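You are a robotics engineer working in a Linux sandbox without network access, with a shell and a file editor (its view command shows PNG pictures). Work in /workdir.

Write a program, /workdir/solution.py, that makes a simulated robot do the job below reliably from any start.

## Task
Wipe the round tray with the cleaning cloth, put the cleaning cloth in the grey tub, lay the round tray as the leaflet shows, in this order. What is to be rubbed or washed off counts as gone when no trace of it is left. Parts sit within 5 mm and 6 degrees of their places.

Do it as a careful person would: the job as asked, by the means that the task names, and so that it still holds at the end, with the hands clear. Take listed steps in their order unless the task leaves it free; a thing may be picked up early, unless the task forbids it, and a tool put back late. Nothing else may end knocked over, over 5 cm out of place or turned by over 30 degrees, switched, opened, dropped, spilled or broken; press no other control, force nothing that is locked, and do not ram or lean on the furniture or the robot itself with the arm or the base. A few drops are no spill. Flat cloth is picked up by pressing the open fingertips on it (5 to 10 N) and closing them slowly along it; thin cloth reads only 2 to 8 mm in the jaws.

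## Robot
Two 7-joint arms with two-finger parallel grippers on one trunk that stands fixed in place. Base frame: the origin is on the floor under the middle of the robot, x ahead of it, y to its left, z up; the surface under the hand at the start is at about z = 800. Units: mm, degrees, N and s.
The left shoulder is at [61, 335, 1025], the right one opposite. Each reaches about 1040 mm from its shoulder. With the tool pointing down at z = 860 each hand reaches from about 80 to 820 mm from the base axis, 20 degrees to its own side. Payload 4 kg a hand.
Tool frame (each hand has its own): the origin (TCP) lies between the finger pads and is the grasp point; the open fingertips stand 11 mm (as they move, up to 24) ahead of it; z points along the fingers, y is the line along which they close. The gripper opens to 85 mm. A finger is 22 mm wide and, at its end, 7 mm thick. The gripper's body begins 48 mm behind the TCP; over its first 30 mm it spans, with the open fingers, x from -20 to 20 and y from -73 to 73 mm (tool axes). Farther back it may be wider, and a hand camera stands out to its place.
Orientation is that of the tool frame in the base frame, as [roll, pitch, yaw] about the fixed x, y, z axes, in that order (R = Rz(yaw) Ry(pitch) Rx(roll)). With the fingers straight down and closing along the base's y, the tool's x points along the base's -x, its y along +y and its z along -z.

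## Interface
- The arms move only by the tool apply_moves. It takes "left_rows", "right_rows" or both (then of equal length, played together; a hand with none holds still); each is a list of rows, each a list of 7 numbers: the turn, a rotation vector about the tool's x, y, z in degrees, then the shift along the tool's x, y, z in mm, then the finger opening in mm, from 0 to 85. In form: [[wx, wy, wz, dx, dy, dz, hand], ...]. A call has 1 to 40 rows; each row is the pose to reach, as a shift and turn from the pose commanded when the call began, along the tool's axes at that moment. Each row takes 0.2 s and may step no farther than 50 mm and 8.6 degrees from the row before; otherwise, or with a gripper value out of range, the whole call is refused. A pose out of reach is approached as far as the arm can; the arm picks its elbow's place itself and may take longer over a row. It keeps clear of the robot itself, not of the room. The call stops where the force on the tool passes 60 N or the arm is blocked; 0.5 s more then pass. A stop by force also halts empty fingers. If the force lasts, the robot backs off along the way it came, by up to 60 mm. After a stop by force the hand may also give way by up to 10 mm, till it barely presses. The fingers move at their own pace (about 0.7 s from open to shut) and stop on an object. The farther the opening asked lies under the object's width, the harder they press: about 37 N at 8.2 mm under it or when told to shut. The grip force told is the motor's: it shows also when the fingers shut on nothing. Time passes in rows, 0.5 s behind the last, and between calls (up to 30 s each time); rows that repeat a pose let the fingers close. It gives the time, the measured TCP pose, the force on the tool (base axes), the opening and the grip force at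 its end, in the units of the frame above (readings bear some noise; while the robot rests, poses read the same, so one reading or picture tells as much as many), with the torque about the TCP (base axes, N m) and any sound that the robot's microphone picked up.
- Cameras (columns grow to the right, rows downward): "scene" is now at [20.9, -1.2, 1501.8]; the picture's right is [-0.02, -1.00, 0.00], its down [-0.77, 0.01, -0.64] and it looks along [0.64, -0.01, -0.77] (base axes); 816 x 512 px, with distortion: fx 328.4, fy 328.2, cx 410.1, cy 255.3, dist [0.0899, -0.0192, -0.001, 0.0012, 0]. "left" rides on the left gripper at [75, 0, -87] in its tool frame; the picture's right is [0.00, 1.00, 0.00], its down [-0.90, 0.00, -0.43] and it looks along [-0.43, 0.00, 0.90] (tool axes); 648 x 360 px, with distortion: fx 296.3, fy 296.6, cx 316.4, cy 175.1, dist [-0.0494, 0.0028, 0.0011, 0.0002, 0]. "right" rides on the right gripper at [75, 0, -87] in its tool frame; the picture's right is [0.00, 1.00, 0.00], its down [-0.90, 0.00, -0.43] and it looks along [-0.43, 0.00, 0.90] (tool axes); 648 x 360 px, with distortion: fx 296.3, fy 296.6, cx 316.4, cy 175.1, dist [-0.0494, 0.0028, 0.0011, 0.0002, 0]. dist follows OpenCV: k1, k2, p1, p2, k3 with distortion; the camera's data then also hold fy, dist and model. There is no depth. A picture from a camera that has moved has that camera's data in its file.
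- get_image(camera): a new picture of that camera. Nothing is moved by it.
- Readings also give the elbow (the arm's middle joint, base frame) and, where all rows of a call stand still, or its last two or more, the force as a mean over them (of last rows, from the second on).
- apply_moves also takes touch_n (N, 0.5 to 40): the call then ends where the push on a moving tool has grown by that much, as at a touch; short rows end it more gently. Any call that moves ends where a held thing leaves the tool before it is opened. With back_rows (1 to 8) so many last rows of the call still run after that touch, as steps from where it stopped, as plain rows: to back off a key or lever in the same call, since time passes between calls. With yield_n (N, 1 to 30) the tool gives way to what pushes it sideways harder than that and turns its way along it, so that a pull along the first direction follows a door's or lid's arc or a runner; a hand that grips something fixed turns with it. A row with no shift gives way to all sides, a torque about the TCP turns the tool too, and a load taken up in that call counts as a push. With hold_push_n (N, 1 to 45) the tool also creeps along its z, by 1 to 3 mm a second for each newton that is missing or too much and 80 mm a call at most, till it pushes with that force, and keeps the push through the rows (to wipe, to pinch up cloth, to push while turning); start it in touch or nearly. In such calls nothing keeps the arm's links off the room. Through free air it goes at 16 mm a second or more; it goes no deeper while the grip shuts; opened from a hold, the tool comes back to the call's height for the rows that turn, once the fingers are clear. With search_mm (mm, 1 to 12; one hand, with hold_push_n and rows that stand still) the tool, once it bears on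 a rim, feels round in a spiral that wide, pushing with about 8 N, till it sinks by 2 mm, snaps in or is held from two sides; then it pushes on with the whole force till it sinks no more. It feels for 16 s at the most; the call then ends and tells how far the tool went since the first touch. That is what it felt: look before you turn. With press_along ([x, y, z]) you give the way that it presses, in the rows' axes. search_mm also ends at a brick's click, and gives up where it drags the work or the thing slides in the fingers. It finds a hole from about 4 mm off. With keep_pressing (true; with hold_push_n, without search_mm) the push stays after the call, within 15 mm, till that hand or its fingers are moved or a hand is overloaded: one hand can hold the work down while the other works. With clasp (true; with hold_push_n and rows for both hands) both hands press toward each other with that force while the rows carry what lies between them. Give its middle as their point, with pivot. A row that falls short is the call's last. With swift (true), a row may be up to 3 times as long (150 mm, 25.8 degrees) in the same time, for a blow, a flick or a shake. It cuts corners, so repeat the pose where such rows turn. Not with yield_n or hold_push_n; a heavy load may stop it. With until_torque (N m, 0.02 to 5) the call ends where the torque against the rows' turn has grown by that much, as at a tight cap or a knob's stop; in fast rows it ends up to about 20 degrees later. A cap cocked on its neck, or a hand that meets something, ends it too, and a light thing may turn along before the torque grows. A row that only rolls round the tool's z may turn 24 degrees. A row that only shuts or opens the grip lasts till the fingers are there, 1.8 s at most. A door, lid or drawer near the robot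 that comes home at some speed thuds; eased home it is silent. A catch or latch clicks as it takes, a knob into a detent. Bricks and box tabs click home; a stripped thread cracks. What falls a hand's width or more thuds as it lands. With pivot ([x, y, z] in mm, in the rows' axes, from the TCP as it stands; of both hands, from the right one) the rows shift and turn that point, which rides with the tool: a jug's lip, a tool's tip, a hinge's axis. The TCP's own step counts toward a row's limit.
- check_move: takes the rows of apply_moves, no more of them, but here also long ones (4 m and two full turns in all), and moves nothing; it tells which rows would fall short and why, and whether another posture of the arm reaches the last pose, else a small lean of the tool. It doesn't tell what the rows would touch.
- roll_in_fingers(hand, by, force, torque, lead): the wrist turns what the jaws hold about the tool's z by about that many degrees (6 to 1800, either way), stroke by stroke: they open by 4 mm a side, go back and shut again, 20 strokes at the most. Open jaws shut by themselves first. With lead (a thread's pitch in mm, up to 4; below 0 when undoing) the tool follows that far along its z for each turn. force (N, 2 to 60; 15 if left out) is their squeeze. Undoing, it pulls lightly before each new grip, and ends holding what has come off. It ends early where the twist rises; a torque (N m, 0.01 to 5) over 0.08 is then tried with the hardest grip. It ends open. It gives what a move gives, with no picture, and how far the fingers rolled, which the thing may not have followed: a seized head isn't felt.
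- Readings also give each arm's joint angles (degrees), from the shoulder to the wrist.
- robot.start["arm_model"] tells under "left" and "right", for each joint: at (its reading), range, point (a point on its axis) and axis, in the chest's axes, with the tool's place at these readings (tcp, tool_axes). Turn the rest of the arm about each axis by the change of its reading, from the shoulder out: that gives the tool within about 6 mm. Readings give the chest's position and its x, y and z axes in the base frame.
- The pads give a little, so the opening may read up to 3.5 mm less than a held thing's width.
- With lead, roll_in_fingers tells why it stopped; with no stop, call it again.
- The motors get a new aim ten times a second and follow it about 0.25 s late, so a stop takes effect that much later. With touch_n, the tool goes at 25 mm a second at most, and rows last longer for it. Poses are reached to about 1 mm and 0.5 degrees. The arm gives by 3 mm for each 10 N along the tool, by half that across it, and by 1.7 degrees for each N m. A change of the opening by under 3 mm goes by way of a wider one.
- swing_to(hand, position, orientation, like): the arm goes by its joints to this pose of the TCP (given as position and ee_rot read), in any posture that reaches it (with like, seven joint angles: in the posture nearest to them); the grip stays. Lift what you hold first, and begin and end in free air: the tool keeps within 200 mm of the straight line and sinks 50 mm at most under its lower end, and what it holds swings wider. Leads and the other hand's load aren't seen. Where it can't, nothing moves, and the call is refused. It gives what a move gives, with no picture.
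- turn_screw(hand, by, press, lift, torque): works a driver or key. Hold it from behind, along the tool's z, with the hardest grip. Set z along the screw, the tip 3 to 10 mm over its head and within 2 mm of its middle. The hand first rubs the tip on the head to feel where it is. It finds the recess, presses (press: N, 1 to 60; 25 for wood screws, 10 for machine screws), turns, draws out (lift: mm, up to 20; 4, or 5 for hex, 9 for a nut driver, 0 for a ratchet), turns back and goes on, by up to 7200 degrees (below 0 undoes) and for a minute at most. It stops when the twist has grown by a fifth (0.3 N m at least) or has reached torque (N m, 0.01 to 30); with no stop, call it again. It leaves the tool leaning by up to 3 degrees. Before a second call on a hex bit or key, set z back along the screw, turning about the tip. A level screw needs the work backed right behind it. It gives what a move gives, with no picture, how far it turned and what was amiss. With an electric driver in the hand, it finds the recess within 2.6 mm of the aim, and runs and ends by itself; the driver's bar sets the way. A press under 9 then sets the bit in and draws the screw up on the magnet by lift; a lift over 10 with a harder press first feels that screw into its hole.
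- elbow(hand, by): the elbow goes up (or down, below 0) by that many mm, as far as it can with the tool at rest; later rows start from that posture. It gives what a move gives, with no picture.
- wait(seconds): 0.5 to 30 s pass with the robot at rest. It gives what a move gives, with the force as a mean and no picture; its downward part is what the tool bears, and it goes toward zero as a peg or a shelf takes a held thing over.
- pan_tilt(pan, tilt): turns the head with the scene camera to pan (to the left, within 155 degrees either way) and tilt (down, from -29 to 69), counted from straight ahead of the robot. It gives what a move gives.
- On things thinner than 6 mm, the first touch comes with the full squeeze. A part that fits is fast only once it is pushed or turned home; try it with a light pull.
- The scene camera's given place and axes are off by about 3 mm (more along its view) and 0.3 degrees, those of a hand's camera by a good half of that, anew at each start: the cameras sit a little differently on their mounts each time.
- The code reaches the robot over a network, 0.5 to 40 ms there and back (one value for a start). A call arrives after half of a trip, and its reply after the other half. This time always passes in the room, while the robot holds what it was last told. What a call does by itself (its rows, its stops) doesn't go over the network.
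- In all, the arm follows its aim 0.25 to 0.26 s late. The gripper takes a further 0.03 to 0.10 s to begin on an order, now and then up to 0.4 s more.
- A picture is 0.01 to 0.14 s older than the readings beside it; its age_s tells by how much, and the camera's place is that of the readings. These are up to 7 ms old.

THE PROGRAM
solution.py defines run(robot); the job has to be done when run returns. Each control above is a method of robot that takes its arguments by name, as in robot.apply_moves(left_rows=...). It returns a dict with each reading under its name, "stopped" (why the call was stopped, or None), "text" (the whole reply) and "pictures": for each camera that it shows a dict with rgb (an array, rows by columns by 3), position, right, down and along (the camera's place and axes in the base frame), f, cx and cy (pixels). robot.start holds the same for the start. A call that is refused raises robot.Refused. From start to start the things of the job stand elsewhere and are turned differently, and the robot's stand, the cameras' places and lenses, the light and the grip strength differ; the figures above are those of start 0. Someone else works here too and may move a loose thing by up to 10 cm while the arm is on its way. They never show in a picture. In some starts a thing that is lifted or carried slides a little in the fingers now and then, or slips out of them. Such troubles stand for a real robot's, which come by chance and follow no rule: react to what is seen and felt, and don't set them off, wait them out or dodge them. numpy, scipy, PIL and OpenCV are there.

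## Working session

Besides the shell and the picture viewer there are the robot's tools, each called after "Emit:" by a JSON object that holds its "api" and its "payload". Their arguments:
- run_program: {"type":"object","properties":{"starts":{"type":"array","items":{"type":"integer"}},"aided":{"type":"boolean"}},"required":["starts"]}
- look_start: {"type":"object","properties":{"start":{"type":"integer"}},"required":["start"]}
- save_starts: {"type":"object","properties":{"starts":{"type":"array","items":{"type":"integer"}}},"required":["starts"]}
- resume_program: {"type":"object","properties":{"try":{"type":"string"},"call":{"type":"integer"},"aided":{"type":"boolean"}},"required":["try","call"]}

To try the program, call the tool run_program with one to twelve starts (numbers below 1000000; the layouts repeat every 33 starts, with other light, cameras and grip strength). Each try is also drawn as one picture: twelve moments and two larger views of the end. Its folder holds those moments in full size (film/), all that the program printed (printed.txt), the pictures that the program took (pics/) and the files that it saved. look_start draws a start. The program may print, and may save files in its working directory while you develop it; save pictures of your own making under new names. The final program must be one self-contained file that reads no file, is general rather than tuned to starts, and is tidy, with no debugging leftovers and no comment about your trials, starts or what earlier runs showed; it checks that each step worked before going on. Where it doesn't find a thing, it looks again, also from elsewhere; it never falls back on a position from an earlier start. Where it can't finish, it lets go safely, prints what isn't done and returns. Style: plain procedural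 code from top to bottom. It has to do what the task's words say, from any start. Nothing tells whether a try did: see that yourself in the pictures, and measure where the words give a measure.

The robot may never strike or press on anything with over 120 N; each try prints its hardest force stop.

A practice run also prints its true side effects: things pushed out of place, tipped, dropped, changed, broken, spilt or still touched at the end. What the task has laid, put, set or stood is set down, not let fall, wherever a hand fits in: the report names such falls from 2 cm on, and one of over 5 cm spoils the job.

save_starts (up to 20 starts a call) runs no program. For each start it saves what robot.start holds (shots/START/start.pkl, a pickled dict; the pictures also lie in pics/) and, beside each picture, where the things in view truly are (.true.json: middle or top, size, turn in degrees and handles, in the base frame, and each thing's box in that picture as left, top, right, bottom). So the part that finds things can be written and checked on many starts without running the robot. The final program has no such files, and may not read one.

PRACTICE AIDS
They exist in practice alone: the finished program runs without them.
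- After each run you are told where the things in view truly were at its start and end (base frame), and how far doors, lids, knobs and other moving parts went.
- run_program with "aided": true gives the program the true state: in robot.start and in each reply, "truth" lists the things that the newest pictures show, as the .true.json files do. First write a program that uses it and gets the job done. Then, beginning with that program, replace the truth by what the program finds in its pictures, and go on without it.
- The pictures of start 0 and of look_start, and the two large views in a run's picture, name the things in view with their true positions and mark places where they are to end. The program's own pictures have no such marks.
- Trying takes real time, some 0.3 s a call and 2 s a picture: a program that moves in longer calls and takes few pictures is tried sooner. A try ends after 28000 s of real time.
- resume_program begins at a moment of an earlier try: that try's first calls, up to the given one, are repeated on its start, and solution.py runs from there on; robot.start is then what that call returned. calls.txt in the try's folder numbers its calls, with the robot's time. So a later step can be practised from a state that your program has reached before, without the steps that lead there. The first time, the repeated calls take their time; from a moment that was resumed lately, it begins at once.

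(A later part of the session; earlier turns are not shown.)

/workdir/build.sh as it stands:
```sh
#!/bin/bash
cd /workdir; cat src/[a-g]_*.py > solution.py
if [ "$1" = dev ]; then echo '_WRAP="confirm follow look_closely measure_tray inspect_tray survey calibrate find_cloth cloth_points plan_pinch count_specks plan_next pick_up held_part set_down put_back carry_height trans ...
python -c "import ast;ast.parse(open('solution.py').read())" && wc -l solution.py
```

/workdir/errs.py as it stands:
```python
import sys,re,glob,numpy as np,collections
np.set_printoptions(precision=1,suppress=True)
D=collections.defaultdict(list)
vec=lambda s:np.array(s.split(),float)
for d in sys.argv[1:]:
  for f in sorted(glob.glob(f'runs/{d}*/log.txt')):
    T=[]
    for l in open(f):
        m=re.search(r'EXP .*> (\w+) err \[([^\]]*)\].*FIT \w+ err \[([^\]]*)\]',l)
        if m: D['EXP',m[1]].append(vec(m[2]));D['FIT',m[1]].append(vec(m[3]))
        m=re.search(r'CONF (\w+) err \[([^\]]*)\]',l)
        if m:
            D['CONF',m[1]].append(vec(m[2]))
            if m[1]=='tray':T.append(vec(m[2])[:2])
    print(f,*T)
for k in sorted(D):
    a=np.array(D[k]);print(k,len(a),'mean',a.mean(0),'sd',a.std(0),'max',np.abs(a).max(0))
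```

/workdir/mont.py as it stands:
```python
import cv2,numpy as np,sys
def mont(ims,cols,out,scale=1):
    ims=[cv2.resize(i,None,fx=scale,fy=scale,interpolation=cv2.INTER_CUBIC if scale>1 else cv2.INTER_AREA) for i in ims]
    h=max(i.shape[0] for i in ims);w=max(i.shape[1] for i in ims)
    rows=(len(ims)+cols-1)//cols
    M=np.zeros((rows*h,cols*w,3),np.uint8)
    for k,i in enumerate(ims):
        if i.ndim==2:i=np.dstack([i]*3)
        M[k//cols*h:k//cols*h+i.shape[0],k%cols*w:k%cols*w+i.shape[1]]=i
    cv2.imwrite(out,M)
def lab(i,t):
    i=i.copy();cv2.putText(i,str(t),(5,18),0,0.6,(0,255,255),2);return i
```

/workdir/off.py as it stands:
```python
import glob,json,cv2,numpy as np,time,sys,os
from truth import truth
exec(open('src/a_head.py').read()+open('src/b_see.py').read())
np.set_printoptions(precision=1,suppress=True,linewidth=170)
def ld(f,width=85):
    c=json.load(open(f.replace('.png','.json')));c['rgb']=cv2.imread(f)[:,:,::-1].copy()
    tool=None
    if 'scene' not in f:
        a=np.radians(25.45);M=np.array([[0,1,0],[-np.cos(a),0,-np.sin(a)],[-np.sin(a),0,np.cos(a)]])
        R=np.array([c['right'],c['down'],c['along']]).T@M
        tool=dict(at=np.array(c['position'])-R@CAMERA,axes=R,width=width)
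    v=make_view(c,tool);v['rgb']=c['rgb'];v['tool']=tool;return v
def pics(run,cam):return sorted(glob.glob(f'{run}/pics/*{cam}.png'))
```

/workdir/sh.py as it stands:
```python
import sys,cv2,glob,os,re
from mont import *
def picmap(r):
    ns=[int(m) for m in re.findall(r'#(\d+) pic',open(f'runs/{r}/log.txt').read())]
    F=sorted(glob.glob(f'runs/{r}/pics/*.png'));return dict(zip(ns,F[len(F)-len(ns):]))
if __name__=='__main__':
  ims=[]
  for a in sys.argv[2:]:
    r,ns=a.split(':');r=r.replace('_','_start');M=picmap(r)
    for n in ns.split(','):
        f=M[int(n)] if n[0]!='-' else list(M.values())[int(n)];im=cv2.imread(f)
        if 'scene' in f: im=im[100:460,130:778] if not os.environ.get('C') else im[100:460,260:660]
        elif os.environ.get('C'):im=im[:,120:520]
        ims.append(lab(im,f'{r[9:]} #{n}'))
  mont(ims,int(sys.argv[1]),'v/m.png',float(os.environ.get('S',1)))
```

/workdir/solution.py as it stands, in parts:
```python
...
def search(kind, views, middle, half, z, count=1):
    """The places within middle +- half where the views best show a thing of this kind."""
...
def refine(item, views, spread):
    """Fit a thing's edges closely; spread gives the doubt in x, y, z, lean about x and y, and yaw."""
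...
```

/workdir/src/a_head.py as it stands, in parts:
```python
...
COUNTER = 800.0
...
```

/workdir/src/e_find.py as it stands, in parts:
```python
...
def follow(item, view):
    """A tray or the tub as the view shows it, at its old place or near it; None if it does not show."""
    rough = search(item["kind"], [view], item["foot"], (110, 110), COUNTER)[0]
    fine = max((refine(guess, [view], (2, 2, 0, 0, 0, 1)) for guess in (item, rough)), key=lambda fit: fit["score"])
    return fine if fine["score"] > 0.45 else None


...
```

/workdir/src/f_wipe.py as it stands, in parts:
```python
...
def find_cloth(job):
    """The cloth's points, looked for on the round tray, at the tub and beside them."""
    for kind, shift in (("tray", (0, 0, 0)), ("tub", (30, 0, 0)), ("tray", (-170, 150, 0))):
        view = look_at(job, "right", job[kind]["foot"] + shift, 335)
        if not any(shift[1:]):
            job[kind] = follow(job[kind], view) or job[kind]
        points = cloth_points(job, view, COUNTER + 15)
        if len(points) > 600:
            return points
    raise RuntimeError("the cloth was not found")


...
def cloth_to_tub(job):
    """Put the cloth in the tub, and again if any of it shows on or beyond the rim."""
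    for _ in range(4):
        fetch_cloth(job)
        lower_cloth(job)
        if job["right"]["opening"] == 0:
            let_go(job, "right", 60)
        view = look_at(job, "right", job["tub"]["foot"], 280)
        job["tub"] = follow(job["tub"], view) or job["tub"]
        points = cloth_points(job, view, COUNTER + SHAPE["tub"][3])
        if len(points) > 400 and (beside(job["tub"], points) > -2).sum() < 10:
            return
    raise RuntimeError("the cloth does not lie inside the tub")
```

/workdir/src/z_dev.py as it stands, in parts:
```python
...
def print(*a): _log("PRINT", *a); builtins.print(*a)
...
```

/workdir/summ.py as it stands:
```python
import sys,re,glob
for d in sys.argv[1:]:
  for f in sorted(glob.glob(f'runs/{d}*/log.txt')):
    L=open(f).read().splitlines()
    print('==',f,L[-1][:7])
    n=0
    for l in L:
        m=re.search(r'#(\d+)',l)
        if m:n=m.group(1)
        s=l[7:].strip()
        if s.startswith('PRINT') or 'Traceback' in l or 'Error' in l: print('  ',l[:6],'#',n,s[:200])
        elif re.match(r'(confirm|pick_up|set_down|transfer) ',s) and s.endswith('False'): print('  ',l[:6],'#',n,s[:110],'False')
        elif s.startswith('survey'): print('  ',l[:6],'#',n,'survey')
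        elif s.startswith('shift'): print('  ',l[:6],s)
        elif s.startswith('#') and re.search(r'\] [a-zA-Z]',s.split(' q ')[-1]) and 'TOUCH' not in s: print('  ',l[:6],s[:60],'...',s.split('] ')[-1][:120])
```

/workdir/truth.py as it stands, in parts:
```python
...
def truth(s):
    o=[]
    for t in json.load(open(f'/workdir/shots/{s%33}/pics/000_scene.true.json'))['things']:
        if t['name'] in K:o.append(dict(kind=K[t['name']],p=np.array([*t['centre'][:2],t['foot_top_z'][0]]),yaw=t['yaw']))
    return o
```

```bash
cd /workdir && cat > t13.py <<'E'
from off import *
exec(open('solution.py').read())
import re
from sh import picmap
for s in (33,37,38,41,42,44,48,52):
    r=f'014_start{s}';M=picmap(r);L=open(f'runs/{r}/log.txt').read()
    sh=np.array(re.search(r'shift \[([^\]]*)\]',L)[1].split(),float)
    T=[t for t in truth(s%33) if t['kind']=='tub'][0]
    v=ld(M[45],13);v['position']=v['position']+v['tool']['axes']@sh
    R=search('tub',[v],T['p']+[40,-60,0],(110,110),800,3)
    print(s,[((f['foot']-T['p'])[:2].round().tolist(),round(f['score'],2),(lambda g:((g['foot']-T['p'])[:2].round().tolist(),round(g['score'],2)))(refine(f,[v],(6,6,0,0,0,1.5)))) for f in R])
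E
python t13.py
```

```text
33 [([16.0, 0.0], 0.96, ([-0.0, -1.0], 0.61)), ([-11.0, 0.0], 0.62, ([-0.0, -1.0], 0.63)), ([43.0, 0.0], 0.5, ([25.0, -0.0], 0.42))]
37 [([19.0, 0.0], 0.97, ([26.0, 2.0], 0.47)), ([-8.0, 0.0], 0.7, ([1.0, 0.0], 0.68)), ([-8.0, -30.0], 0.53, ([-9.0, -31.0], 0.36))]
38 [([-2.0, 0.0], 1.04, ([-1.0, 1.0], 0.65)), ([25.0, -3.0], 0.64, ([16.0, 0.0], 0.45)), ([28.0, -33.0], 0.54, ([28.0, -31.0], 0.34))]
41 [([16.0, 0.0], 0.99, ([22.0, 1.0], 0.46)), ([-11.0, -3.0], 0.58, ([1.0, -1.0], 0.68)), ([-14.0, -33.0], 0.53, ([-9.0, -32.0], 0.33))]
42 [([13.0, 3.0], 0.97, ([2.0, 1.0], 0.62)), ([40.0, 3.0], 0.58, ([27.0, 3.0], 0.42)), ([-11.0, -30.0], 0.53, ([0.0, -30.0], 0.32))]
44 [([1.0, 0.0], 1.02, ([1.0, -0.0], 0.6)), ([28.0, -3.0], 0.74, ([23.0, -4.0], 0.39)), ([-14.0, -27.0], 0.55, ([-10.0, -29.0], 0.32))]
48 [([10.0, -3.0], 1.02, ([-0.0, 1.0], 0.64)), ([-23.0, -24.0], 0.58, ([-19.0, -25.0], 0.32)), ([25.0, -33.0], 0.55, ([22.0, -35.0], 0.37))]
52 [([-2.0, 0.0], 1.05, ([1.0, -0.0], 0.59)), ([25.0, 0.0], 0.92, ([26.0, -1.0], 0.37)), ([-14.0, -30.0], 0.55, ([-10.0, -31.0], 0.27))]
```

```bash
cd /workdir && python - <<'E'
p='src/e_find.py';s=open(p).read()
s=s.replace('''    rough = search(item["kind"], [view], item["foot"], (110, 110), COUNTER)[0]
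    fine = max((refine(guess, [view], (2, 2, 0, 0, 0, 1)) for guess in (item, rough)), key=lambda fit: fit["score"])
''','''    guesses = [item] + search(item["kind"], [view], item["foot"], (110, 110), COUNTER, 3)
    fine = max((refine(guess, [view], (5, 5, 0, 0, 0, 1.5)) for guess in guesses), key=lambda fit: fit["score"])
''')
open(p,'w').write(s)
E
./build.sh; time python t12.py
```

```text
1120 solution.py
33 [([-0.5, 0.3], 0.83), ([-0.4, -1.4], 0.81), ([-2.1, -1.9], 0.69), ([-1.4, 1.2], 0.62)] tub [-0.3 -0.6] 
   cloth 3409 [ -12.3   -0.7 -800. ] (array([ 729.7, -195.7,  819. ,    0. ,   10. ]), 85) 1643 -8.0 none: 524 [[ 506. -219.    0.]]
37 [([-0.2, 1.9], 0.89), ([0.3, -1.0], 0.75), ([0.8, -0.1], 0.7), ([1.0, 1.5], 0.82)] tub [0.6 0. ] 
   cloth 3509 [  -9.6    0.8 -800. ] (array([ 682.4, -144.2,  819. ,    0. ,   10. ]), 85) 1738 -13.0 none: 471 [[ 816. -181.    0.]]
38 [([-2.0, 2.4], 0.82), ([-1.3, -0.5], 0.71), ([0.2, 0.7], 0.66), ([-2.2, 1.6], 0.8)] tub [-0.5  0.9] 
   cloth 3378 [ -13.5    0.2 -800. ] (array([ 728.5, -194.8,  819. ,    0. ,   10. ]), 85) 1616 -19.0 none: 273 [[ 872. -217.    0.]]
41 [([0.1, -0.5], 0.79), ([0.0, -2.8], 0.66), ([0.7, -1.7], 0.68), ([-0.6, -0.1], 0.79)] tub [ 0.7 -0.9] 
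   cloth 3402 [ -10.9   -1.5 -800. ] (array([ 681.1, -146.5,  819. ,    0. ,   10. ]), 85) 1647 -11.0 none: 295 [[ 824. -165.    0.]]
42 [([0.9, 1.6], 0.86), ([1.5, -1.0], 0.78), ([0.9, -0.7], 0.71), ([0.6, 1.8], 0.79)] tub [1.8 0.5] 
   cloth 3373 [  -9.9   -0.8 -800. ] (array([ 682.1, -145.8,  819. ,    0. ,   10. ]), 85) 1730 -11.0 none: 295 [[ 818. -173.    0.]]
44 [([0.5, 0.3], 0.87), ([0.0, -1.6], 0.69), ([1.0, -1.0], 0.7), ([0.1, 0.5], 0.78)] tub [ 1.  -0.4] 
   cloth 3323 [ -11.9   -2.4 -800. ] (array([680.1, -47.4, 819. ,   0. ,  10. ]), 85) 1643 -16.0 none: 241 [[826. -57.   0.]]
48 [([-1.2, 2.1], 0.79), ([-0.8, -0.5], 0.68), ([-0.3, -0.3], 0.73), ([-0.8, 1.7], 0.78)] tub [-0.3  1.1] 
   cloth 3370 [ -12.9   -0.2 -800. ] (array([679.1, -45.2, 819. ,   0. ,  10. ]), 85) 1823 -14.0 none: 255 [[824. -25.   0.]]
52 [([0.3, 0.3], 0.89), ([-0.0, -2.2], 0.76), ([1.3, -1.5], 0.7), ([0.1, -0.4], 0.83)] tub [ 0.7 -0.3] 
   cloth 3399 [ -11.8   -0.7 -800. ] (array([ 730.2, -145.7,  819. ,    0. ,   10. ]), 85) 1712 -11.0 none: 376 [[ 866. -177.    0.]]
real	0m24.561s
user	0m23.279s
sys	0m0.761s
```

```bash
cd /workdir && sed -i 's/if len(points) > 600:/if len(points) > 900:/; s/if len(points) > 400 and/if len(points) > 600 and/' src/f_wipe.py && ./build.sh dev
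```

```text
1181 solution.py
```

Emit:
{"api": "run_program", "payload": {"starts": [48,100,101,102,105,106,109,111,112,113,115,117], "aided": true}}

```text
start 48: the program ran to its end; ended at 386 s after 228 calls; force stops 0; side effects: none; picture: runs/015_start48/film.png
truly, at the start (base frame, mm): cleaning cloth middle [686.0, -45.0, 818.0]; round tray middle [692.0, -45.0, 815.0], turned -90.0 degrees; cloth tub top [402.0, -67.0, 804.0], turned -102.0 degrees; coaster middle [519.0, 381.0, 806.0], turned 24.0 degrees; tooth beaker middle [427.0, 235.0, 848.0], turned -89.0 degrees; coaster middle [411.0, 136.0, 810.0], turned 12.0 degrees; tooth beaker middle [346.0, 222.0, 848.0], turned 13.0 degrees; oblong soap dish middle [332.0, 409.0, 810.0], turned -89.0 degrees; wrapped soap middle [333.0, 317.0, 815.0], turned -89.0 degrees; cotton pad jar middle [400.0, 414.0, 834.0], turned -178.0 degrees; jar lid middle [425.0, 320.0, 819.0], turned -89.0 degrees; steel service tray middle [380.0, 279.0, 807.0], turned -89.0 degrees; grey tub middle [402.0, -67.0, 827.0], turned -102.0 degrees
truly, at the end (base frame, mm): cleaning cloth middle [403.0, -69.0, 817.0]; round tray middle [692.0, -45.0, 815.0], turned -90.0 degrees; cloth tub top [402.0, -67.0, 804.0], turned -102.0 degrees; coaster middle [743.0, -90.0, 811.0], turned 61.0 degrees; tooth beaker middle [742.0, -90.0, 854.0], turned -101.0 degrees; coaster middle [742.0, 2.0, 811.0], turned -49.0 degrees; tooth beaker middle [742.0, 3.0, 854.0], turned 1.0 degrees; oblong soap dish middle [642.0, -4.0, 811.0], turned -90.0 degrees; wrapped soap middle [642.0, -3.0, 821.0], turned -90.0 degrees; cotton pad jar middle [642.0, -100.0, 835.0], turned 147.0 degrees; jar lid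 middle [641.0, -101.0, 873.0], turned -147.0 degrees
truly, parts that move: amenity box lid turns from 0 (shut) to 100 (open) degrees: -0 at the start, -0 to -0 on the way, -0 at the end; towel ring turns from 0 (shut) to 100 (open) degrees: 0 at the start, 0 to 0 on the way, 0 at the end; basin stopper slides from 0 (shut) to 13 (open) mm: 13 at the start, 13 to 13 on the way, 13 at the end

start 100: the program ran to its end; ended at 792 s after 397 calls; force stops 0; side effects: none; picture: runs/015_start100/film.png
truly, at the start (base frame, mm): cleaning cloth middle [686.0, -96.0, 818.0]; round tray middle [692.0, -95.0, 815.0], turned -90.0 degrees; cloth tub top [359.0, -157.0, 804.0], turned -91.0 degrees; coaster middle [335.0, 117.0, 810.0], turned -89.0 degrees; tooth beaker middle [439.0, 189.0, 848.0], turned 175.0 degrees; coaster middle [397.0, 28.0, 810.0], turned 135.0 degrees; tooth beaker middle [525.0, 103.0, 844.0], turned 82.0 degrees; oblong soap dish middle [332.0, 292.0, 810.0], turned -89.0 degrees; wrapped soap middle [343.0, 208.0, 815.0], turned -1.0 degrees; cotton pad jar middle [448.0, 299.0, 834.0], turned -4.0 degrees; jar lid middle [437.0, 411.0, 815.0], turned 82.0 degrees; steel service tray middle [380.0, 163.0, 807.0], turned -89.0 degrees; grey tub middle [359.0, -157.0, 827.0], turned -91.0 degrees
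truly, at the end (base frame, mm): cleaning cloth middle [360.0, -159.0, 817.0]; round tray middle [692.0, -95.0, 815.0], turned -90.0 degrees; cloth tub top [359.0, -157.0, 804.0], turned -91.0 degrees; coaster middle [743.0, -49.0, 811.0], turned -85.0 degrees; tooth beaker middle [439.0, 189.0, 848.0], turned 175.0 degrees; coaster middle [742.0, -140.0, 811.0], turned 88.0 degrees; tooth beaker middle [525.0, 103.0, 844.0], turned 82.0 degrees; oblong soap dish middle [641.0, -54.0, 811.0], turned -90.0 degrees; wrapped soap middle [463.0, 75.0, 831.0], turned -40.0 degrees; cotton pad jar middle [643.0, -149.0, 835.0], turned -52.0 degrees; jar lid middle [642.0, -149.0, 873.0], turned 22.0 degrees; leaflet middle [932.0, -110.0, 967.0], turned -90.0 degrees; amenity box lid middle [938.0, -110.0, 859.0], turned to -0.0 degrees (shut 0.0, open 100.0); grey tub middle [359.0, -157.0, 827.0], turned -91.0 degrees; shower cap sachet middle [906.0, -44.0, 808.0]; cotton buds sachet middle [909.0, -180.0, 808.0]
truly, parts that move: amenity box lid turns from 0 (shut) to 100 (open) degrees: -0 at the start, -0 to -0 on the way, -0 at the end; towel ring turns from 0 (shut) to 100 (open) degrees: 0 at the start, 0 to 0 on the way, 0 at the end; basin stopper slides from 0 (shut) to 13 (open) mm: 13 at the start, 13 to 13 on the way, 13 at the end; right cupboard door turns from 0 (shut) to 100 (open) degrees: 0 at the start, 0 to 0 on the way, 0 at the end; top drawer slides from 0 (shut) to 380 (open) mm: 0 at the start, 0 to 0 on the way, 0 at the end
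Not done: lay the round tray (not in place: soap).
The hands are not clear (85.1 is not a number from 0 to 85).

start 101: the program ran to its end; ended at 384 s after 229 calls; force stops 0; side effects: none; picture: runs/015_start101/film.png
truly, at the start (base frame, mm): cleaning cloth middle [686.0, -146.0, 818.0]; round tray middle [692.0, -145.0, 815.0], turned -90.0 degrees; cloth tub top [383.0, -218.0, 804.0], turned -89.0 degrees; coaster middle [339.0, 80.0, 810.0], turned -90.0 degrees; tooth beaker middle [320.0, -15.0, 848.0], turned -177.0 degrees; coaster middle [523.0, 84.0, 806.0], turned 164.0 degrees; tooth beaker middle [433.0, -33.0, 848.0], turned -27.0 degrees; oblong soap dish middle [339.0, 255.0, 810.0], turned -90.0 degrees; wrapped soap middle [520.0, 436.0, 811.0], turned -146.0 degrees; cotton pad jar middle [519.0, 326.0, 830.0], turned 99.0 degrees; jar lid middle [427.0, 181.0, 819.0], turned 11.0 degrees; grey tub middle [383.0, -218.0, 827.0], turned -89.0 degrees; steel service tray middle [385.0, 125.0, 807.0], turned -90.0 degrees
truly, at the end (base frame, mm): cleaning cloth middle [386.0, -222.0, 817.0]; round tray middle [692.0, -145.0, 815.0], turned -90.0 degrees; cloth tub top [383.0, -218.0, 804.0], turned -89.0 degrees; coaster middle [742.0, -99.0, 811.0], turned -102.0 degrees; tooth beaker middle [742.0, -101.0, 854.0], turned 159.0 degrees; coaster middle [743.0, -191.0, 811.0], turned -159.0 degrees; tooth beaker middle [745.0, -192.0, 854.0], turned -63.0 degrees; oblong soap dish middle [641.0, -105.0, 811.0], turned -90.0 degrees; wrapped soap middle [643.0, -104.0, 821.0], turned -91.0 degrees; cotton pad jar middle [644.0, -200.0, 835.0], turned 63.0 degrees; jar lid middle [644.0, -200.0, 873.0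], turned -2.0 degrees; grey tub middle [383.0, -218.0, 827.0], turned -89.0 degrees; squeegee middle [603.0, 768.0, 812.0], turned 90.0 degrees
truly, parts that move: amenity box lid turns from 0 (shut) to 100 (open) degrees: -0 at the start, -0 to -0 on the way, -0 at the end; towel ring turns from 0 (shut) to 100 (open) degrees: 0 at the start, 0 to 0 on the way, 0 at the end; basin stopper slides from 0 (shut) to 13 (open) mm: 13 at the start, 13 to 13 on the way, 13 at the end; right cupboard door turns from 0 (shut) to 100 (open) degrees: 0 at the start, 0 to 0 on the way, 0 at the end

start 102: the program ran to its end; ended at 362 s after 218 calls; force stops 0; side effects: none; picture: runs/015_start102/film.png
truly, at the start (base frame, mm): cleaning cloth middle [686.0, -246.0, 818.0]; round tray middle [692.0, -245.0, 815.0], turned -90.0 degrees; cloth tub top [376.0, -310.0, 804.0], turned -99.0 degrees; coaster middle [339.0, -20.0, 810.0], turned -90.0 degrees; tooth beaker middle [431.0, -20.0, 848.0], turned -90.0 degrees; coaster middle [339.0, -110.0, 810.0], turned -90.0 degrees; tooth beaker middle [431.0, -110.0, 848.0], turned -90.0 degrees; oblong soap dish middle [339.0, 155.0, 810.0], turned -90.0 degrees; wrapped soap middle [339.0, 63.0, 815.0], turned -90.0 degrees; cotton pad jar middle [514.0, 53.0, 830.0], turned 1.0 degrees; jar lid middle [442.0, 117.0, 819.0], turned 85.0 degrees; grey tub middle [376.0, -310.0, 827.0], turned -99.0 degrees; steel service tray middle [385.0, 25.0, 807.0], turned -90.0 degrees
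truly, at the end (base frame, mm): cleaning cloth middle [380.0, -315.0, 817.0]; round tray middle [692.0, -245.0, 815.0], turned -90.0 degrees; cloth tub top [376.0, -310.0, 804.0], turned -99.0 degrees; coaster middle [742.0, -291.0, 811.0], turned -126.0 degrees; tooth beaker middle [741.0, -197.0, 854.0], turned -139.0 degrees; coaster middle [741.0, -199.0, 811.0], turned -114.0 degrees; tooth beaker middle [743.0, -290.0, 854.0], turned -78.0 degrees; oblong soap dish middle [644.0, -203.0, 811.0], turned -90.0 degrees; wrapped soap middle [643.0, -203.0, 821.0], turned -91.0 degrees; cotton pad jar middle [641.0, -298.0, 835.0], turned -36.0 degrees; jar lid middle [642.0, -297.0, 873.0], turned 85.0 degrees; grey tub middle [376.0, -310.0, 827.0], turned -99.0 degrees; squeegee middle [603.0, 668.0, 812.0], turned 90.0 degrees
truly, parts that move: amenity box lid turns from 0 (shut) to 100 (open) degrees: -0 at the start, -0 to -0 on the way, -0 at the end; towel ring turns from 0 (shut) to 100 (open) degrees: 0 at the start, 0 to 0 on the way, 0 at the end; basin stopper slides from 0 (shut) to 13 (open) mm: 13 at the start, 13 to 13 on the way, 13 at the end; right cupboard door turns from 0 (shut) to 100 (open) degrees: 0 at the start, 0 to 0 on the way, 0 at the end

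start 105: the program ran to its end; ended at 439 s after 263 calls; force stops 0; side effects: none; picture: runs/015_start105/film.png
truly, at the start (base frame, mm): cleaning cloth middle [736.0, -196.0, 818.0]; round tray middle [742.0, -195.0, 815.0], turned -90.0 degrees; cloth tub top [490.0, -277.0, 804.0], turned -91.0 degrees; coaster middle [389.0, 30.0, 810.0], turned -90.0 degrees; tooth beaker middle [481.0, 30.0, 848.0], turned -90.0 degrees; coaster middle [371.0, -50.0, 810.0], turned 89.0 degrees; tooth beaker middle [496.0, -55.0, 848.0], turned 41.0 degrees; oblong soap dish middle [423.0, 207.0, 810.0], turned -14.0 degrees; wrapped soap middle [389.0, 113.0, 815.0], turned -90.0 degrees; cotton pad jar middle [528.0, 406.0, 830.0], turned -12.0 degrees; jar lid middle [564.0, 172.0, 815.0], turned -148.0 degrees; grey tub middle [490.0, -277.0, 827.0], turned -91.0 degrees; steel service tray middle [435.0, 75.0, 807.0], turned -90.0 degrees; towel ring middle [260.0, -250.0, 670.0], turned to 0.0 degrees (shut 0.0, open 100.0)
truly, at the end (base frame, mm): cleaning cloth middle [491.0, -276.0, 817.0]; round tray middle [742.0, -195.0, 815.0], turned -90.0 degrees; cloth tub top [490.0, -277.0, 804.0], turned -91.0 degrees; coaster middle [791.0, -240.0, 811.0], turned -102.0 degrees; tooth beaker middle [792.0, -239.0, 854.0], turned -126.0 degrees; coaster middle [792.0, -149.0, 811.0], turned 112.0 degrees; tooth beaker middle [792.0, -148.0, 854.0], turned 22.0 degrees; oblong soap dish middle [692.0, -154.0, 811.0], turned 90.0 degrees; wrapped soap middle [691.0, -153.0, 821.0], turned -91.0 degrees; cotton pad jar middle [692.0, -249.0, 835.0], turned -61.0 degrees; jar lid middle [691.0, -250.0, 873.0], turned -149.0 degrees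; grey tub middle [490.0, -277.0, 827.0], turned -91.0 degrees; squeegee middle [653.0, 718.0, 812.0], turned 90.0 degrees
truly, parts that move: towel ring turns from 0 (shut) to 100 (open) degrees: 0 at the start, 0 to 0 on the way, 0 at the end; amenity box lid turns from 0 (shut) to 100 (open) degrees: -0 at the start, -0 to -0 on the way, -0 at the end; right cupboard door turns from 0 (shut) to 100 (open) degrees: 0 at the start, 0 to 0 on the way, 0 at the end; top drawer slides from 0 (shut) to 380 (open) mm: 0 at the start, 0 to 0 on the way, 0 at the end; basin stopper slides from 0 (shut) to 13 (open) mm: 13 at the start, 13 to 13 on the way, 13 at the end

start 106: the program ran to its end; ended at 351 s after 222 calls; force stops 0; side effects: none; picture: runs/015_start106/film.png
truly, at the start (base frame, mm): cleaning cloth middle [686.0, -146.0, 818.0]; round tray middle [692.0, -145.0, 815.0], turned -90.0 degrees; cloth tub top [392.0, -197.0, 804.0], turned -96.0 degrees; coaster middle [331.0, 76.0, 810.0], turned -118.0 degrees; tooth beaker middle [510.0, 167.0, 844.0], turned -61.0 degrees; coaster middle [432.0, -13.0, 810.0], turned 85.0 degrees; tooth beaker middle [327.0, 170.0, 848.0], turned -97.0 degrees; oblong soap dish middle [339.0, 255.0, 810.0], turned -90.0 degrees; wrapped soap middle [419.0, 163.0, 815.0], turned -91.0 degrees; cotton pad jar middle [431.0, 255.0, 834.0], turned -90.0 degrees; jar lid middle [518.0, 275.0, 815.0], turned 90.0 degrees; grey tub middle [392.0, -197.0, 827.0], turned -96.0 degrees; steel service tray middle [385.0, 125.0, 807.0], turned -90.0 degrees
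truly, at the end (base frame, mm): cleaning cloth middle [394.0, -198.0, 817.0]; round tray middle [692.0, -145.0, 815.0], turned -90.0 degrees; cloth tub top [392.0, -197.0, 804.0], turned -96.0 degrees; coaster middle [742.0, -192.0, 811.0], turned -118.0 degrees; tooth beaker middle [742.0, -190.0, 854.0], turned -85.0 degrees; coaster middle [742.0, -98.0, 811.0], turned 145.0 degrees; tooth beaker middle [741.0, -96.0, 854.0], turned -131.0 degrees; oblong soap dish middle [642.0, -105.0, 811.0], turned -90.0 degrees; wrapped soap middle [642.0, -106.0, 821.0], turned -90.0 degrees; cotton pad jar middle [642.0, -200.0, 835.0], turned -126.0 degrees; jar lid middle [643.0, -200.0, 873.0], turned 91.0 degrees; grey tub middle [392.0, -197.0, 827.0], turned -96.0 degrees; squeegee middle [603.0, 768.0, 812.0], turned 90.0 degrees
truly, parts that move: amenity box lid turns from 0 (shut) to 100 (open) degrees: -0 at the start, -0 to -0 on the way, -0 at the end; towel ring turns from 0 (shut) to 100 (open) degrees: 0 at the start, 0 to 0 on the way, 0 at the end; right cupboard door turns from 0 (shut) to 100 (open) degrees: 0 at the start, 0 to 0 on the way, 0 at the end; basin stopper slides from 0 (shut) to 13 (open) mm: 13 at the start, 13 to 13 on the way, 13 at the end

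start 109: the program ran to its end; ended at 404 s after 224 calls; force stops 0; side effects: none; picture: runs/015_start109/film.png
truly, at the start (base frame, mm): cleaning cloth middle [686.0, -196.0, 818.0]; round tray middle [692.0, -195.0, 815.0], turned -90.0 degrees; cloth tub top [389.0, -260.0, 804.0], turned -99.0 degrees; coaster middle [475.0, 395.0, 806.0], turned 54.0 degrees; tooth beaker middle [522.0, 17.0, 844.0], turned -97.0 degrees; coaster middle [527.0, 184.0, 806.0], turned -121.0 degrees; tooth beaker middle [428.0, -6.0, 848.0], turned -95.0 degrees; oblong soap dish middle [334.0, 188.0, 810.0], turned -90.0 degrees; wrapped soap middle [319.0, 75.0, 815.0], turned 135.0 degrees; cotton pad jar middle [417.0, 160.0, 834.0], turned -58.0 degrees; jar lid middle [329.0, -12.0, 819.0], turned -92.0 degrees; grey tub middle [389.0, -260.0, 827.0], turned -99.0 degrees; steel service tray middle [380.0, 58.0, 807.0], turned -90.0 degrees
truly, at the end (base frame, mm): cleaning cloth middle [391.0, -263.0, 817.0]; round tray middle [692.0, -195.0, 815.0], turned -90.0 degrees; cloth tub top [389.0, -260.0, 804.0], turned -99.0 degrees; coaster middle [743.0, -149.0, 811.0], turned 6.0 degrees; tooth beaker middle [744.0, -240.0, 854.0], turned -97.0 degrees; coaster middle [743.0, -240.0, 811.0], turned -97.0 degrees; tooth beaker middle [744.0, -149.0, 854.0], turned -118.0 degrees; oblong soap dish middle [643.0, -154.0, 811.0], turned -90.0 degrees; wrapped soap middle [643.0, -155.0, 821.0], turned -90.0 degrees; cotton pad jar middle [643.0, -249.0, 835.0], turned -69.0 degrees; jar lid middle [644.0, -248.0, 873.0], turned -117.0 degrees; grey tub middle [389.0, -260.0, 827.0], turned -99.0 degrees; squeegee middle [603.0, 718.0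, 812.0], turned 90.0 degrees; sponge middle [690.0, 640.0, 816.0]
truly, parts that move: amenity box lid turns from 0 (shut) to 100 (open) degrees: -0 at the start, -0 to -0 on the way, -0 at the end; towel ring turns from 0 (shut) to 100 (open) degrees: 0 at the start, 0 to 0 on the way, 0 at the end; top drawer slides from 0 (shut) to 380 (open) mm: 0 at the start, 0 to 0 on the way, 0 at the end; basin stopper slides from 0 (shut) to 13 (open) mm: 13 at the start, 13 to 13 on the way, 13 at the end

start 111: the program ran to its end; ended at 512 s after 292 calls; force stops 0; side effects: none; picture: runs/015_start111/film.png
truly, at the start (base frame, mm): cleaning cloth middle [686.0, -146.0, 818.0]; round tray middle [692.0, -145.0, 815.0], turned -90.0 degrees; cloth tub top [398.0, -212.0, 804.0], turned -93.0 degrees; coaster middle [339.0, 80.0, 810.0], turned -90.0 degrees; tooth beaker middle [431.0, 80.0, 848.0], turned -90.0 degrees; coaster middle [450.0, -3.0, 810.0], turned 1.0 degrees; tooth beaker middle [524.0, 93.0, 844.0], turned 129.0 degrees; oblong soap dish middle [337.0, 194.0, 810.0], turned 60.0 degrees; wrapped soap middle [503.0, 425.0, 811.0], turned 52.0 degrees; cotton pad jar middle [431.0, 255.0, 834.0], turned -90.0 degrees; jar lid middle [431.0, 165.0, 819.0], turned -90.0 degrees; grey tub middle [398.0, -212.0, 827.0], turned -93.0 degrees; steel service tray middle [385.0, 125.0, 807.0], turned -90.0 degrees
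truly, at the end (base frame, mm): cleaning cloth middle [399.0, -214.0, 817.0]; round tray middle [692.0, -145.0, 815.0], turned -90.0 degrees; cloth tub top [398.0, -212.0, 804.0], turned -93.0 degrees; coaster middle [743.0, -99.0, 811.0], turned -91.0 degrees; tooth beaker middle [743.0, -100.0, 854.0], turned -110.0 degrees; coaster middle [744.0, -192.0, 811.0], turned -17.0 degrees; tooth beaker middle [745.0, -190.0, 854.0], turned 129.0 degrees; oblong soap dish middle [644.0, -104.0, 811.0], turned 90.0 degrees; wrapped soap middle [643.0, -106.0, 821.0], turned -90.0 degrees; cotton pad jar middle [643.0, -201.0, 835.0], turned -120.0 degrees; jar lid middle [642.0, -200.0, 873.0], turned -134.0 degrees; grey tub middle [398.0, -212.0, 827.0], turned -93.0 degrees; squeegee middle [603.0, 768.0, 812.0], turned 90.0 degrees
truly, parts that move: amenity box lid turns from 0 (shut) to 100 (open) degrees: -0 at the start, -0 to -0 on the way, -0 at the end; towel ring turns from 0 (shut) to 100 (open) degrees: 0 at the start, 0 to 0 on the way, 0 at the end; right cupboard door turns from 0 (shut) to 100 (open) degrees: 0 at the start, 0 to 0 on the way, 0 at the end; basin stopper slides from 0 (shut) to 13 (open) mm: 13 at the start, 13 to 13 on the way, 13 at the end

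start 112: the program ran to its end; ended at 348 s after 202 calls; force stops 0; side effects: none; picture: runs/015_start112/film.png
truly, at the start (base frame, mm): cleaning cloth middle [736.0, -196.0, 818.0]; round tray middle [742.0, -195.0, 815.0], turned -90.0 degrees; cloth tub top [416.0, -252.0, 804.0], turned -89.0 degrees; coaster middle [389.0, 30.0, 810.0], turned -90.0 degrees; tooth beaker middle [481.0, 30.0, 848.0], turned -90.0 degrees; coaster middle [389.0, -60.0, 810.0], turned -90.0 degrees; tooth beaker middle [504.0, -67.0, 848.0], turned 117.0 degrees; oblong soap dish middle [454.0, 205.0, 810.0], turned -77.0 degrees; wrapped soap middle [369.0, 185.0, 815.0], turned 179.0 degrees; cotton pad jar middle [579.0, 176.0, 830.0], turned 131.0 degrees; jar lid middle [481.0, 115.0, 819.0], turned -90.0 degrees; grey tub middle [416.0, -252.0, 827.0], turned -89.0 degrees; steel service tray middle [435.0, 75.0, 807.0], turned -90.0 degrees; towel ring middle [260.0, -250.0, 670.0], turned to 0.0 degrees (shut 0.0, open 100.0)
truly, at the end (base frame, mm): cleaning cloth middle [420.0, -254.0, 817.0]; round tray middle [742.0, -195.0, 815.0], turned -90.0 degrees; cloth tub top [416.0, -252.0, 804.0], turned -89.0 degrees; coaster middle [792.0, -150.0, 811.0], turned -104.0 degrees; tooth beaker middle [793.0, -151.0, 854.0], turned -150.0 degrees; coaster middle [793.0, -242.0, 811.0], turned 176.0 degrees; tooth beaker middle [794.0, -242.0, 854.0], turned 129.0 degrees; oblong soap dish middle [693.0, -155.0, 811.0], turned -90.0 degrees; wrapped soap middle [694.0, -155.0, 821.0], turned -90.0 degrees; cotton pad jar middle [692.0, -251.0, 835.0], turned 131.0 degrees; jar lid middle [692.0, -251.0, 873.0], turned -136.0 degrees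; grey tub middle [416.0, -252.0, 827.0], turned -89.0 degrees; squeegee middle [653.0, 718.0, 812.0], turned 90.0 degrees
truly, parts that move: towel ring turns from 0 (shut) to 100 (open) degrees: 0 at the start, 0 to 0 on the way, 0 at the end; amenity box lid turns from 0 (shut) to 100 (open) degrees: -0 at the start, -0 to -0 on the way, -0 at the end; basin stopper slides from 0 (shut) to 13 (open) mm: 13 at the start, 13 to 13 on the way, 13 at the end; right cupboard door turns from 0 (shut) to 100 (open) degrees: 0 at the start, 0 to 0 on the way, 0 at the end

start 113: the program ran to its end; ended at 447 s after 273 calls; force stops 0; side effects: none; picture: runs/015_start113/film.png
truly, at the start (base frame, mm): cleaning cloth middle [686.0, -96.0, 818.0]; round tray middle [692.0, -95.0, 815.0], turned -90.0 degrees; cloth tub top [370.0, -171.0, 804.0], turned -84.0 degrees; coaster middle [339.0, 130.0, 810.0], turned -90.0 degrees; tooth beaker middle [431.0, 130.0, 848.0], turned -90.0 degrees; coaster middle [320.0, 45.0, 810.0], turned -159.0 degrees; tooth beaker middle [431.0, 40.0, 848.0], turned -90.0 degrees; oblong soap dish middle [454.0, 464.0, 806.0], turned 128.0 degrees; wrapped soap middle [363.0, 272.0, 815.0], turned 105.0 degrees; cotton pad jar middle [431.0, 305.0, 834.0], turned -90.0 degrees; jar lid middle [515.0, 240.0, 815.0], turned -100.0 degrees; grey tub middle [370.0, -171.0, 827.0], turned -84.0 degrees; steel service tray middle [385.0, 175.0, 807.0], turned -90.0 degrees
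truly, at the end (base frame, mm): cleaning cloth middle [373.0, -173.0, 817.0]; round tray middle [692.0, -95.0, 815.0], turned -90.0 degrees; cloth tub top [370.0, -171.0, 804.0], turned -84.0 degrees; coaster middle [744.0, -49.0, 811.0], turned -90.0 degrees; tooth beaker middle [742.0, -139.0, 854.0], turned -90.0 degrees; coaster middle [742.0, -141.0, 811.0], turned -123.0 degrees; tooth beaker middle [743.0, -48.0, 854.0], turned -129.0 degrees; oblong soap dish middle [643.0, -56.0, 811.0], turned -90.0 degrees; wrapped soap middle [641.0, -55.0, 821.0], turned -90.0 degrees; cotton pad jar middle [643.0, -150.0, 835.0], turned -126.0 degrees; jar lid middle [644.0, -150.0, 873.0], turned -101.0 degrees; grey tub middle [370.0, -171.0, 827.0], turned -84.0 degrees; squeegee middle [603.0, 818.0, 812.0], turned 90.0 degrees
truly, parts that move: amenity box lid turns from 0 (shut) to 100 (open) degrees: -0 at the start, -0 to -0 on the way, -0 at the end; towel ring turns from 0 (shut) to 100 (open) degrees: 0 at the start, 0 to 0 on the way, 0 at the end; right cupboard door turns from 0 (shut) to 100 (open) degrees: 0 at the start, 0 to 0 on the way, 0 at the end; top drawer slides from 0 (shut) to 380 (open) mm: 0 at the start, 0 to 0 on the way, 0 at the end; basin stopper slides from 0 (shut) to 13 (open) mm: 13 at the start, 13 to 13 on the way, 13 at the end

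start 115: the program ran to its end; ended at 460 s after 271 calls; force stops 0; side effects: none; picture: runs/015_start115/film.png
truly, at the start (base frame, mm): cleaning cloth middle [686.0, -146.0, 818.0]; round tray middle [692.0, -145.0, 815.0], turned -90.0 degrees; cloth tub top [415.0, -199.0, 804.0], turned -86.0 degrees; coaster middle [339.0, 80.0, 810.0], turned -90.0 degrees; tooth beaker middle [431.0, 80.0, 848.0], turned -90.0 degrees; coaster middle [324.0, -6.0, 810.0], turned 153.0 degrees; tooth beaker middle [393.0, 169.0, 848.0], turned -176.0 degrees; oblong soap dish middle [339.0, 255.0, 810.0], turned -90.0 degrees; wrapped soap middle [519.0, 414.0, 811.0], turned 171.0 degrees; cotton pad jar middle [529.0, 88.0, 830.0], turned 14.0 degrees; jar lid middle [523.0, 327.0, 815.0], turned -43.0 degrees; steel service tray middle [385.0, 125.0, 807.0], turned -90.0 degrees; grey tub middle [415.0, -199.0, 827.0], turned -86.0 degrees
truly, at the end (base frame, mm): cleaning cloth middle [419.0, -199.0, 817.0]; round tray middle [692.0, -145.0, 815.0], turned -90.0 degrees; cloth tub top [416.0, -199.0, 804.0], turned -86.0 degrees; coaster middle [742.0, -99.0, 811.0], turned -89.0 degrees; tooth beaker middle [743.0, -100.0, 854.0], turned -138.0 degrees; coaster middle [742.0, -190.0, 811.0], turned -171.0 degrees; tooth beaker middle [742.0, -191.0, 854.0], turned 149.0 degrees; oblong soap dish middle [641.0, -105.0, 811.0], turned -90.0 degrees; wrapped soap middle [643.0, -105.0, 821.0], turned -91.0 degrees; cotton pad jar middle [643.0, -202.0, 835.0], turned 25.0 degrees; jar lid middle [644.0, -202.0, 877.0], turned -66.0 degrees; grey tub middle [416.0, -199.0, 827.0], turned -86.0 degrees; squeegee middle [603.0, 768.0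, 812.0], turned 90.0 degrees
truly, parts that move: amenity box lid turns from 0 (shut) to 100 (open) degrees: -0 at the start, -0 to -0 on the way, -0 at the end; towel ring turns from 0 (shut) to 100 (open) degrees: 0 at the start, 0 to 0 on the way, 0 at the end; basin stopper slides from 0 (shut) to 13 (open) mm: 13 at the start, 13 to 13 on the way, 13 at the end; right cupboard door turns from 0 (shut) to 100 (open) degrees: 0 at the start, 0 to 0 on the way, 0 at the end

start 117: the program ran to its end; ended at 916 s after 579 calls; force stops 0; side effects: none; picture: runs/015_start117/film.png
truly, at the start (base frame, mm): cleaning cloth middle [686.0, -96.0, 818.0]; round tray middle [692.0, -95.0, 815.0], turned -90.0 degrees; cloth tub top [421.0, -156.0, 804.0], turned -100.0 degrees; coaster middle [339.0, 130.0, 810.0], turned -90.0 degrees; tooth beaker middle [431.0, 130.0, 848.0], turned -90.0 degrees; coaster middle [525.0, 150.0, 806.0], turned 17.0 degrees; tooth beaker middle [402.0, 18.0, 848.0], turned 50.0 degrees; oblong soap dish middle [328.0, 424.0, 806.0], turned -175.0 degrees; wrapped soap middle [339.0, 213.0, 815.0], turned -90.0 degrees; cotton pad jar middle [378.0, 307.0, 834.0], turned -66.0 degrees; jar lid middle [528.0, 289.0, 815.0], turned -149.0 degrees; grey tub middle [421.0, -156.0, 827.0], turned -100.0 degrees; steel service tray middle [385.0, 175.0, 807.0], turned -90.0 degrees
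truly, at the end (base frame, mm): cleaning cloth middle [423.0, -159.0, 817.0]; round tray middle [692.0, -95.0, 815.0], turned -90.0 degrees; cloth tub top [421.0, -156.0, 804.0], turned -100.0 degrees; coaster middle [742.0, -47.0, 811.0], turned -103.0 degrees; tooth beaker middle [741.0, -141.0, 854.0], turned -90.0 degrees; coaster middle [740.0, -142.0, 811.0], turned 65.0 degrees; tooth beaker middle [742.0, -47.0, 854.0], turned 14.0 degrees; oblong soap dish middle [643.0, -54.0, 811.0], turned 90.0 degrees; wrapped soap middle [641.0, -52.0, 821.0], turned -90.0 degrees; cotton pad jar middle [642.0, -150.0, 835.0], turned -136.0 degrees; jar lid middle [643.0, -150.0, 873.0], turned 180.0 degrees; grey tub middle [421.0, -156.0, 827.0], turned -100.0 degrees; squeegee middle [603.0, 818.0, 812.0], turned 90.0 degrees
truly, parts that move: amenity box lid turns from 0 (shut) to 100 (open) degrees: -0 at the start, -0 to -0 on the way, -0 at the end; towel ring turns from 0 (shut) to 100 (open) degrees: 0 at the start, 0 to 0 on the way, 0 at the end; right cupboard door turns from 0 (shut) to 100 (open) degrees: 0 at the start, 0 to 0 on the way, 0 at the end; basin stopper slides from 0 (shut) to 13 (open) mm: 13 at the start, 13 to 13 on the way, 13 at the end; top drawer slides from 0 (shut) to 380 (open) mm: 0 at the start, 0 to 0 on the way, 0 at the end; left cupboard door turns from 0 (shut) to 100 (open) degrees: 0 at the start, 0 to 0 on the way, 0 at the end
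```

```bash
cd /workdir && sed -i "s/(confirm|pick_up|set_down|transfer) /(look_closely|inspect_tray|pick_up|set_down) /; s/'TOUCH' not in s/'TOUCH' not in s and 'touch_n' not in s/" summ.py && python summ.py 015 | cut -c1-190; python errs.py 015 | grep -v runs
```

```text
== runs/015_start100/log.txt  790.4 
     53.6 # 22 survey
     78.0 shift [-2.   0.   1.8]
    310.8 #166 r n22 [533.5  40.3 947.2] w 28.1 f [ 2.2 -3.5  0.6] q [ ... stopped in row 15 (right hand): the held thing left the tool
    310.8 # 166 set_down <plan right <soap [342.6 207.  804. ] y-0.7 s0.79>->[641.4 -55.  810. ] w40 take[342.9 207.  837.5  - False
    346.0 # 188 survey
    364.9 # 196 pick_up <plan right <soap [470.   78.9 804. ] y-37.0 s0.50>->[641.4 -55.  810. ] w60 take[464.5  71.6 836.8  5 False
    404.1 # 219 survey
    420.4 # 225 look_closely <soap [471.5  77.4 804. ] y-37.0 s0.49> => False False
    476.9 # 252 survey
    512.7 # 270 survey
    530.8 # 278 pick_up <plan right <soap [470.   78.9 804. ] y-37.0 s0.48>->[641.4 -55.  810. ] w60 take[464.5  71.6 836.8  5 False
    569.9 # 301 survey
    585.9 # 307 look_closely <soap [471.5  77.4 804. ] y-37.0 s0.49> => False False
    641.7 # 334 survey
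    680.0 # 352 survey
    696.5 # 358 look_closely <soap [471.5  77.4 804. ] y-37.0 s0.50> => False False
    766.0 # 385 survey
    781.6 # 389 pick_up <plan right <soap [648.9 -65.1 805. ] y-90.3 s0.39>->[641.4 -55.  810. ] w60 take[641.  -76.1 834.8 -8 False
    790.4 # 396 PRINT Not done: lay the round tray (not in place: soap).
    790.4 # 396 PRINT The hands are not clear (85.1 is not a number from 0 to 85).
== runs/015_start101/log.txt  384.4 
     23.1 # 13 survey
     44.1 shift [-1.7  1.   1.8]
    272.9 shift [ 0.4  1.4 -2.4]
== runs/015_start102/log.txt  361.9 
     23.4 # 13 survey
     50.6 shift [-0.8  0.3 -1.7]
== runs/015_start105/log.txt  439.2 
     22.9 # 13 survey
     44.6 shift [ 2.1  0.8 -3.2]
    172.9 #89 r n24 [398.9 -57.4 939.2] w 50.5 f [-0.2 -1.2  0.3] q [  ... stopped in row 7 (right hand): the held thing left the tool
    172.9 # 89 set_down <plan right <coaster [370.4 -49.6 804. ] y0.0 s0.67>->[ 791.7 -148.6  805. ] w62.6 take[366.2 -50.3 8 False
    189.8 # 102 survey
    276.8 shift [ 2.7  2.1 -6.5]
== runs/015_start106/log.txt  351.2 
     24.7 # 15 survey
     45.8 shift [-0.  -1.9  2. ]
== runs/015_start109/log.txt  404.3 
     77.1 # 31 survey
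     99.4 shift [-2.6 -0.2  2.9]
== runs/015_start111/log.txt  512.3 
     46.9 # 22 survey
     72.7 shift [-1.2  0.8 -1. ]
    228.9 # 118 set_down <plan right <coaster [450.5  -4.2 804. ] y0.0 s0.61>->[ 742.8 -192.1  805. ] w62.6 take[451.9 -11.4 8 False
    250.6 # 132 survey
    282.8 # 141 set_down <plan right <coaster [452.5  -2.1 804. ] y0.0 s0.59>->[ 742.8 -192.1  805. ] w62.6 take[453.9  -3.5 8 False
    299.7 # 155 survey
    401.6 shift [-1.  -0.2 -1.1]
== runs/015_start112/log.txt  347.6 
     24.7 # 13 survey
     51.4 shift [ 1.4  2.1 -5.1]
== runs/015_start113/log.txt  447.3 
     24.3 # 13 survey
     44.8 shift [ 1.3  0.3 -0.1]
    201.1 # 108 set_down <plan right <coaster [319.2  44.2 804. ] y0.0 s0.76>->[ 742.1 -141.4  805. ] w62.6 take[317.4  38.  8 False
    220.3 # 122 survey
    274.9 shift [1.5 0.2 0.4]
== runs/015_start115/log.txt  459.9 
     24.7 # 14 survey
     47.9 shift [ 1.1  0.2 -1.8]
    171.8 #89 r n13 [374.3 214.  938.2] w 43.8 f [ 3.1 -2.9 -0.2] q [- ... stopped in row 8 (right hand): the held thing left the tool
    171.8 # 89 set_down <plan right <dish [340. 254. 804.] y-89.9 s0.88>->[ 642.4 -105.5  805. ] w56 take[339.7 254.6 826.5   False
    189.4 # 102 survey
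    340.6 shift [-1.5 -0.5  2.8]
== runs/015_start117/log.txt  916.0 
     23.8 # 13 survey
     43.1 shift [ 1.  -0.1  1.1]
    224.7 shift [-1.9 -0.  -1.8]
    321.1 # 198 set_down <plan right <lid [527.8 288.6 800. ] y0.0 s0.77>->[ 642.3 -150.3  857.7] w15 take[521.7 285.4 840.6   False
    348.7 # 213 survey
    390.7 # 241 set_down <plan right <lid [528.8 294.7 800. ] y0.0 s0.79>->[ 642.3 -150.3  857.7] w15 take[519.7 291.3 840.5   False
    419.1 # 257 survey
    459.2 # 284 set_down <plan right <lid [529.2 294.8 800. ] y0.0 s0.78>->[ 642.3 -150.3  857.7] w15 take[526.1 284.7 840.7   False
    485.6 # 300 survey
    526.0 # 328 set_down <plan right <lid [526.4 295.4 800. ] y0.0 s0.78>->[ 642.3 -150.3  857.7] w15 take[522.5 290.1 840.7   False
    553.2 # 344 survey
    594.6 # 370 set_down <plan right <lid [528.8 294.5 800. ] y0.0 s0.78>->[ 642.3 -150.3  857.7] w15 take[520.2 291.3 840.5   False
    621.3 # 386 survey
    662.6 # 413 set_down <plan right <lid [530.  295.1 800. ] y0.0 s0.78>->[ 642.3 -150.3  857.7] w15 take[526.7 286.8 840.6   False
    689.8 # 429 survey
    766.4 #481 r n22 [476.4  93.3 948.6] w 28.6 f [ 1.9 -2.2  0.3] q [ ... stopped in row 12 (right hand): the held thing left the tool
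    766.4 # 481 set_down <plan right <soap [339.2 212.  804. ] y-90.4 s0.84>->[642.4 -54.7 810. ] w40 take[338.3 212.3 838.5   False
    785.5 # 494 survey
== runs/015_start48/log.txt  385.7 
     24.6 # 13 survey
     44.7 shift [-1.1  2.9 -0. ]
    223.8 shift [0.8 2.  1.1]
('CONF', 'beaker') 158 mean [-0.1 -0.2  0. ] sd [0.7 0.8 0. ] max [2.  1.8 0. ]
('CONF', 'coaster') 187 mean [-0.  -0.1 -0.4] sd [0.6 0.7 0. ] max [1.6 1.7 0.4]
('CONF', 'dish') 109 mean [-0.3 -0.1  0.4] sd [0.6 0.7 0. ] max [1.5 1.8 0.4]
('CONF', 'jar') 86 mean [-0.  -0.1  0. ] sd [0.5 0.7 0. ] max [1.4 2.  0. ]
('CONF', 'lid') 121 mean [-0.5  0.1  0.1] sd [0.9 0.9 1. ] max [2.1 2.3 3.8]
('CONF', 'soap') 115 mean [ 6.1 -5.2 -0.9] sd [33.1 27.3  3.5] max [185.9 151.7  16. ]
('CONF', 'tray') 205 mean [0.2 0.  0. ] sd [0.8 1.  0. ] max [4. 4. 0.]
('CONF', 'tub') 24 mean [ 0.1 -0.1  0.5] sd [0.9 0.6 0. ] max [2.1 1.2 0.5]
('EXP', 'beaker') 24 mean [-0.3 -0.3 -0.1] sd [0.7 0.7 0.3] max [1.7 2.2 0.8]
('EXP', 'coaster') 26 mean [-0.  -0.2 -0.2] sd [0.5 0.6 0.3] max [1.3 1.3 0.8]
('EXP', 'dish') 16 mean [ 0.1 -0.1  1.1] sd [0.6 0.8 2.4] max [1.  1.7 7. ]
('EXP', 'jar') 14 mean [-0.3 -0.3 -0.1] sd [0.5 0.6 0.3] max [1.  1.5 0.5]
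('EXP', 'lid') 38 mean [-0.4 -0.5 -0. ] sd [0.9 1.  0.4] max [2.3 3.4 1.2]
('EXP', 'soap') 18 mean [-0.   0.1  0.8] sd [0.7 0.7 2.7] max [1.3 1.3 7.2]
('FIT', 'beaker') 24 mean [-0.3 -0.4 -0.1] sd [0.6 0.6 0.3] max [1.4 1.8 0.8]
('FIT', 'coaster') 26 mean [-0.  -0.2 -0.2] sd [0.4 0.6 0.3] max [0.8 1.5 0.8]
('FIT', 'dish') 16 mean [-0.  -0.1  0.6] sd [0.4 0.5 1.3] max [1.  0.9 3.6]
('FIT', 'jar') 14 mean [-0.3 -0.2 -0.1] sd [0.4 0.6 0.3] max [1.  1.1 0.5]
('FIT', 'lid') 38 mean [-0.3 -0.6 -6.1] sd [0.8 0.5 4.3] max [ 2.5  1.8 10.9]
('FIT', 'soap') 18 mean [-0.3 -0.4  0.6] sd [0.8 3.3 2.5] max [ 2.5 11.3  7.2]
```

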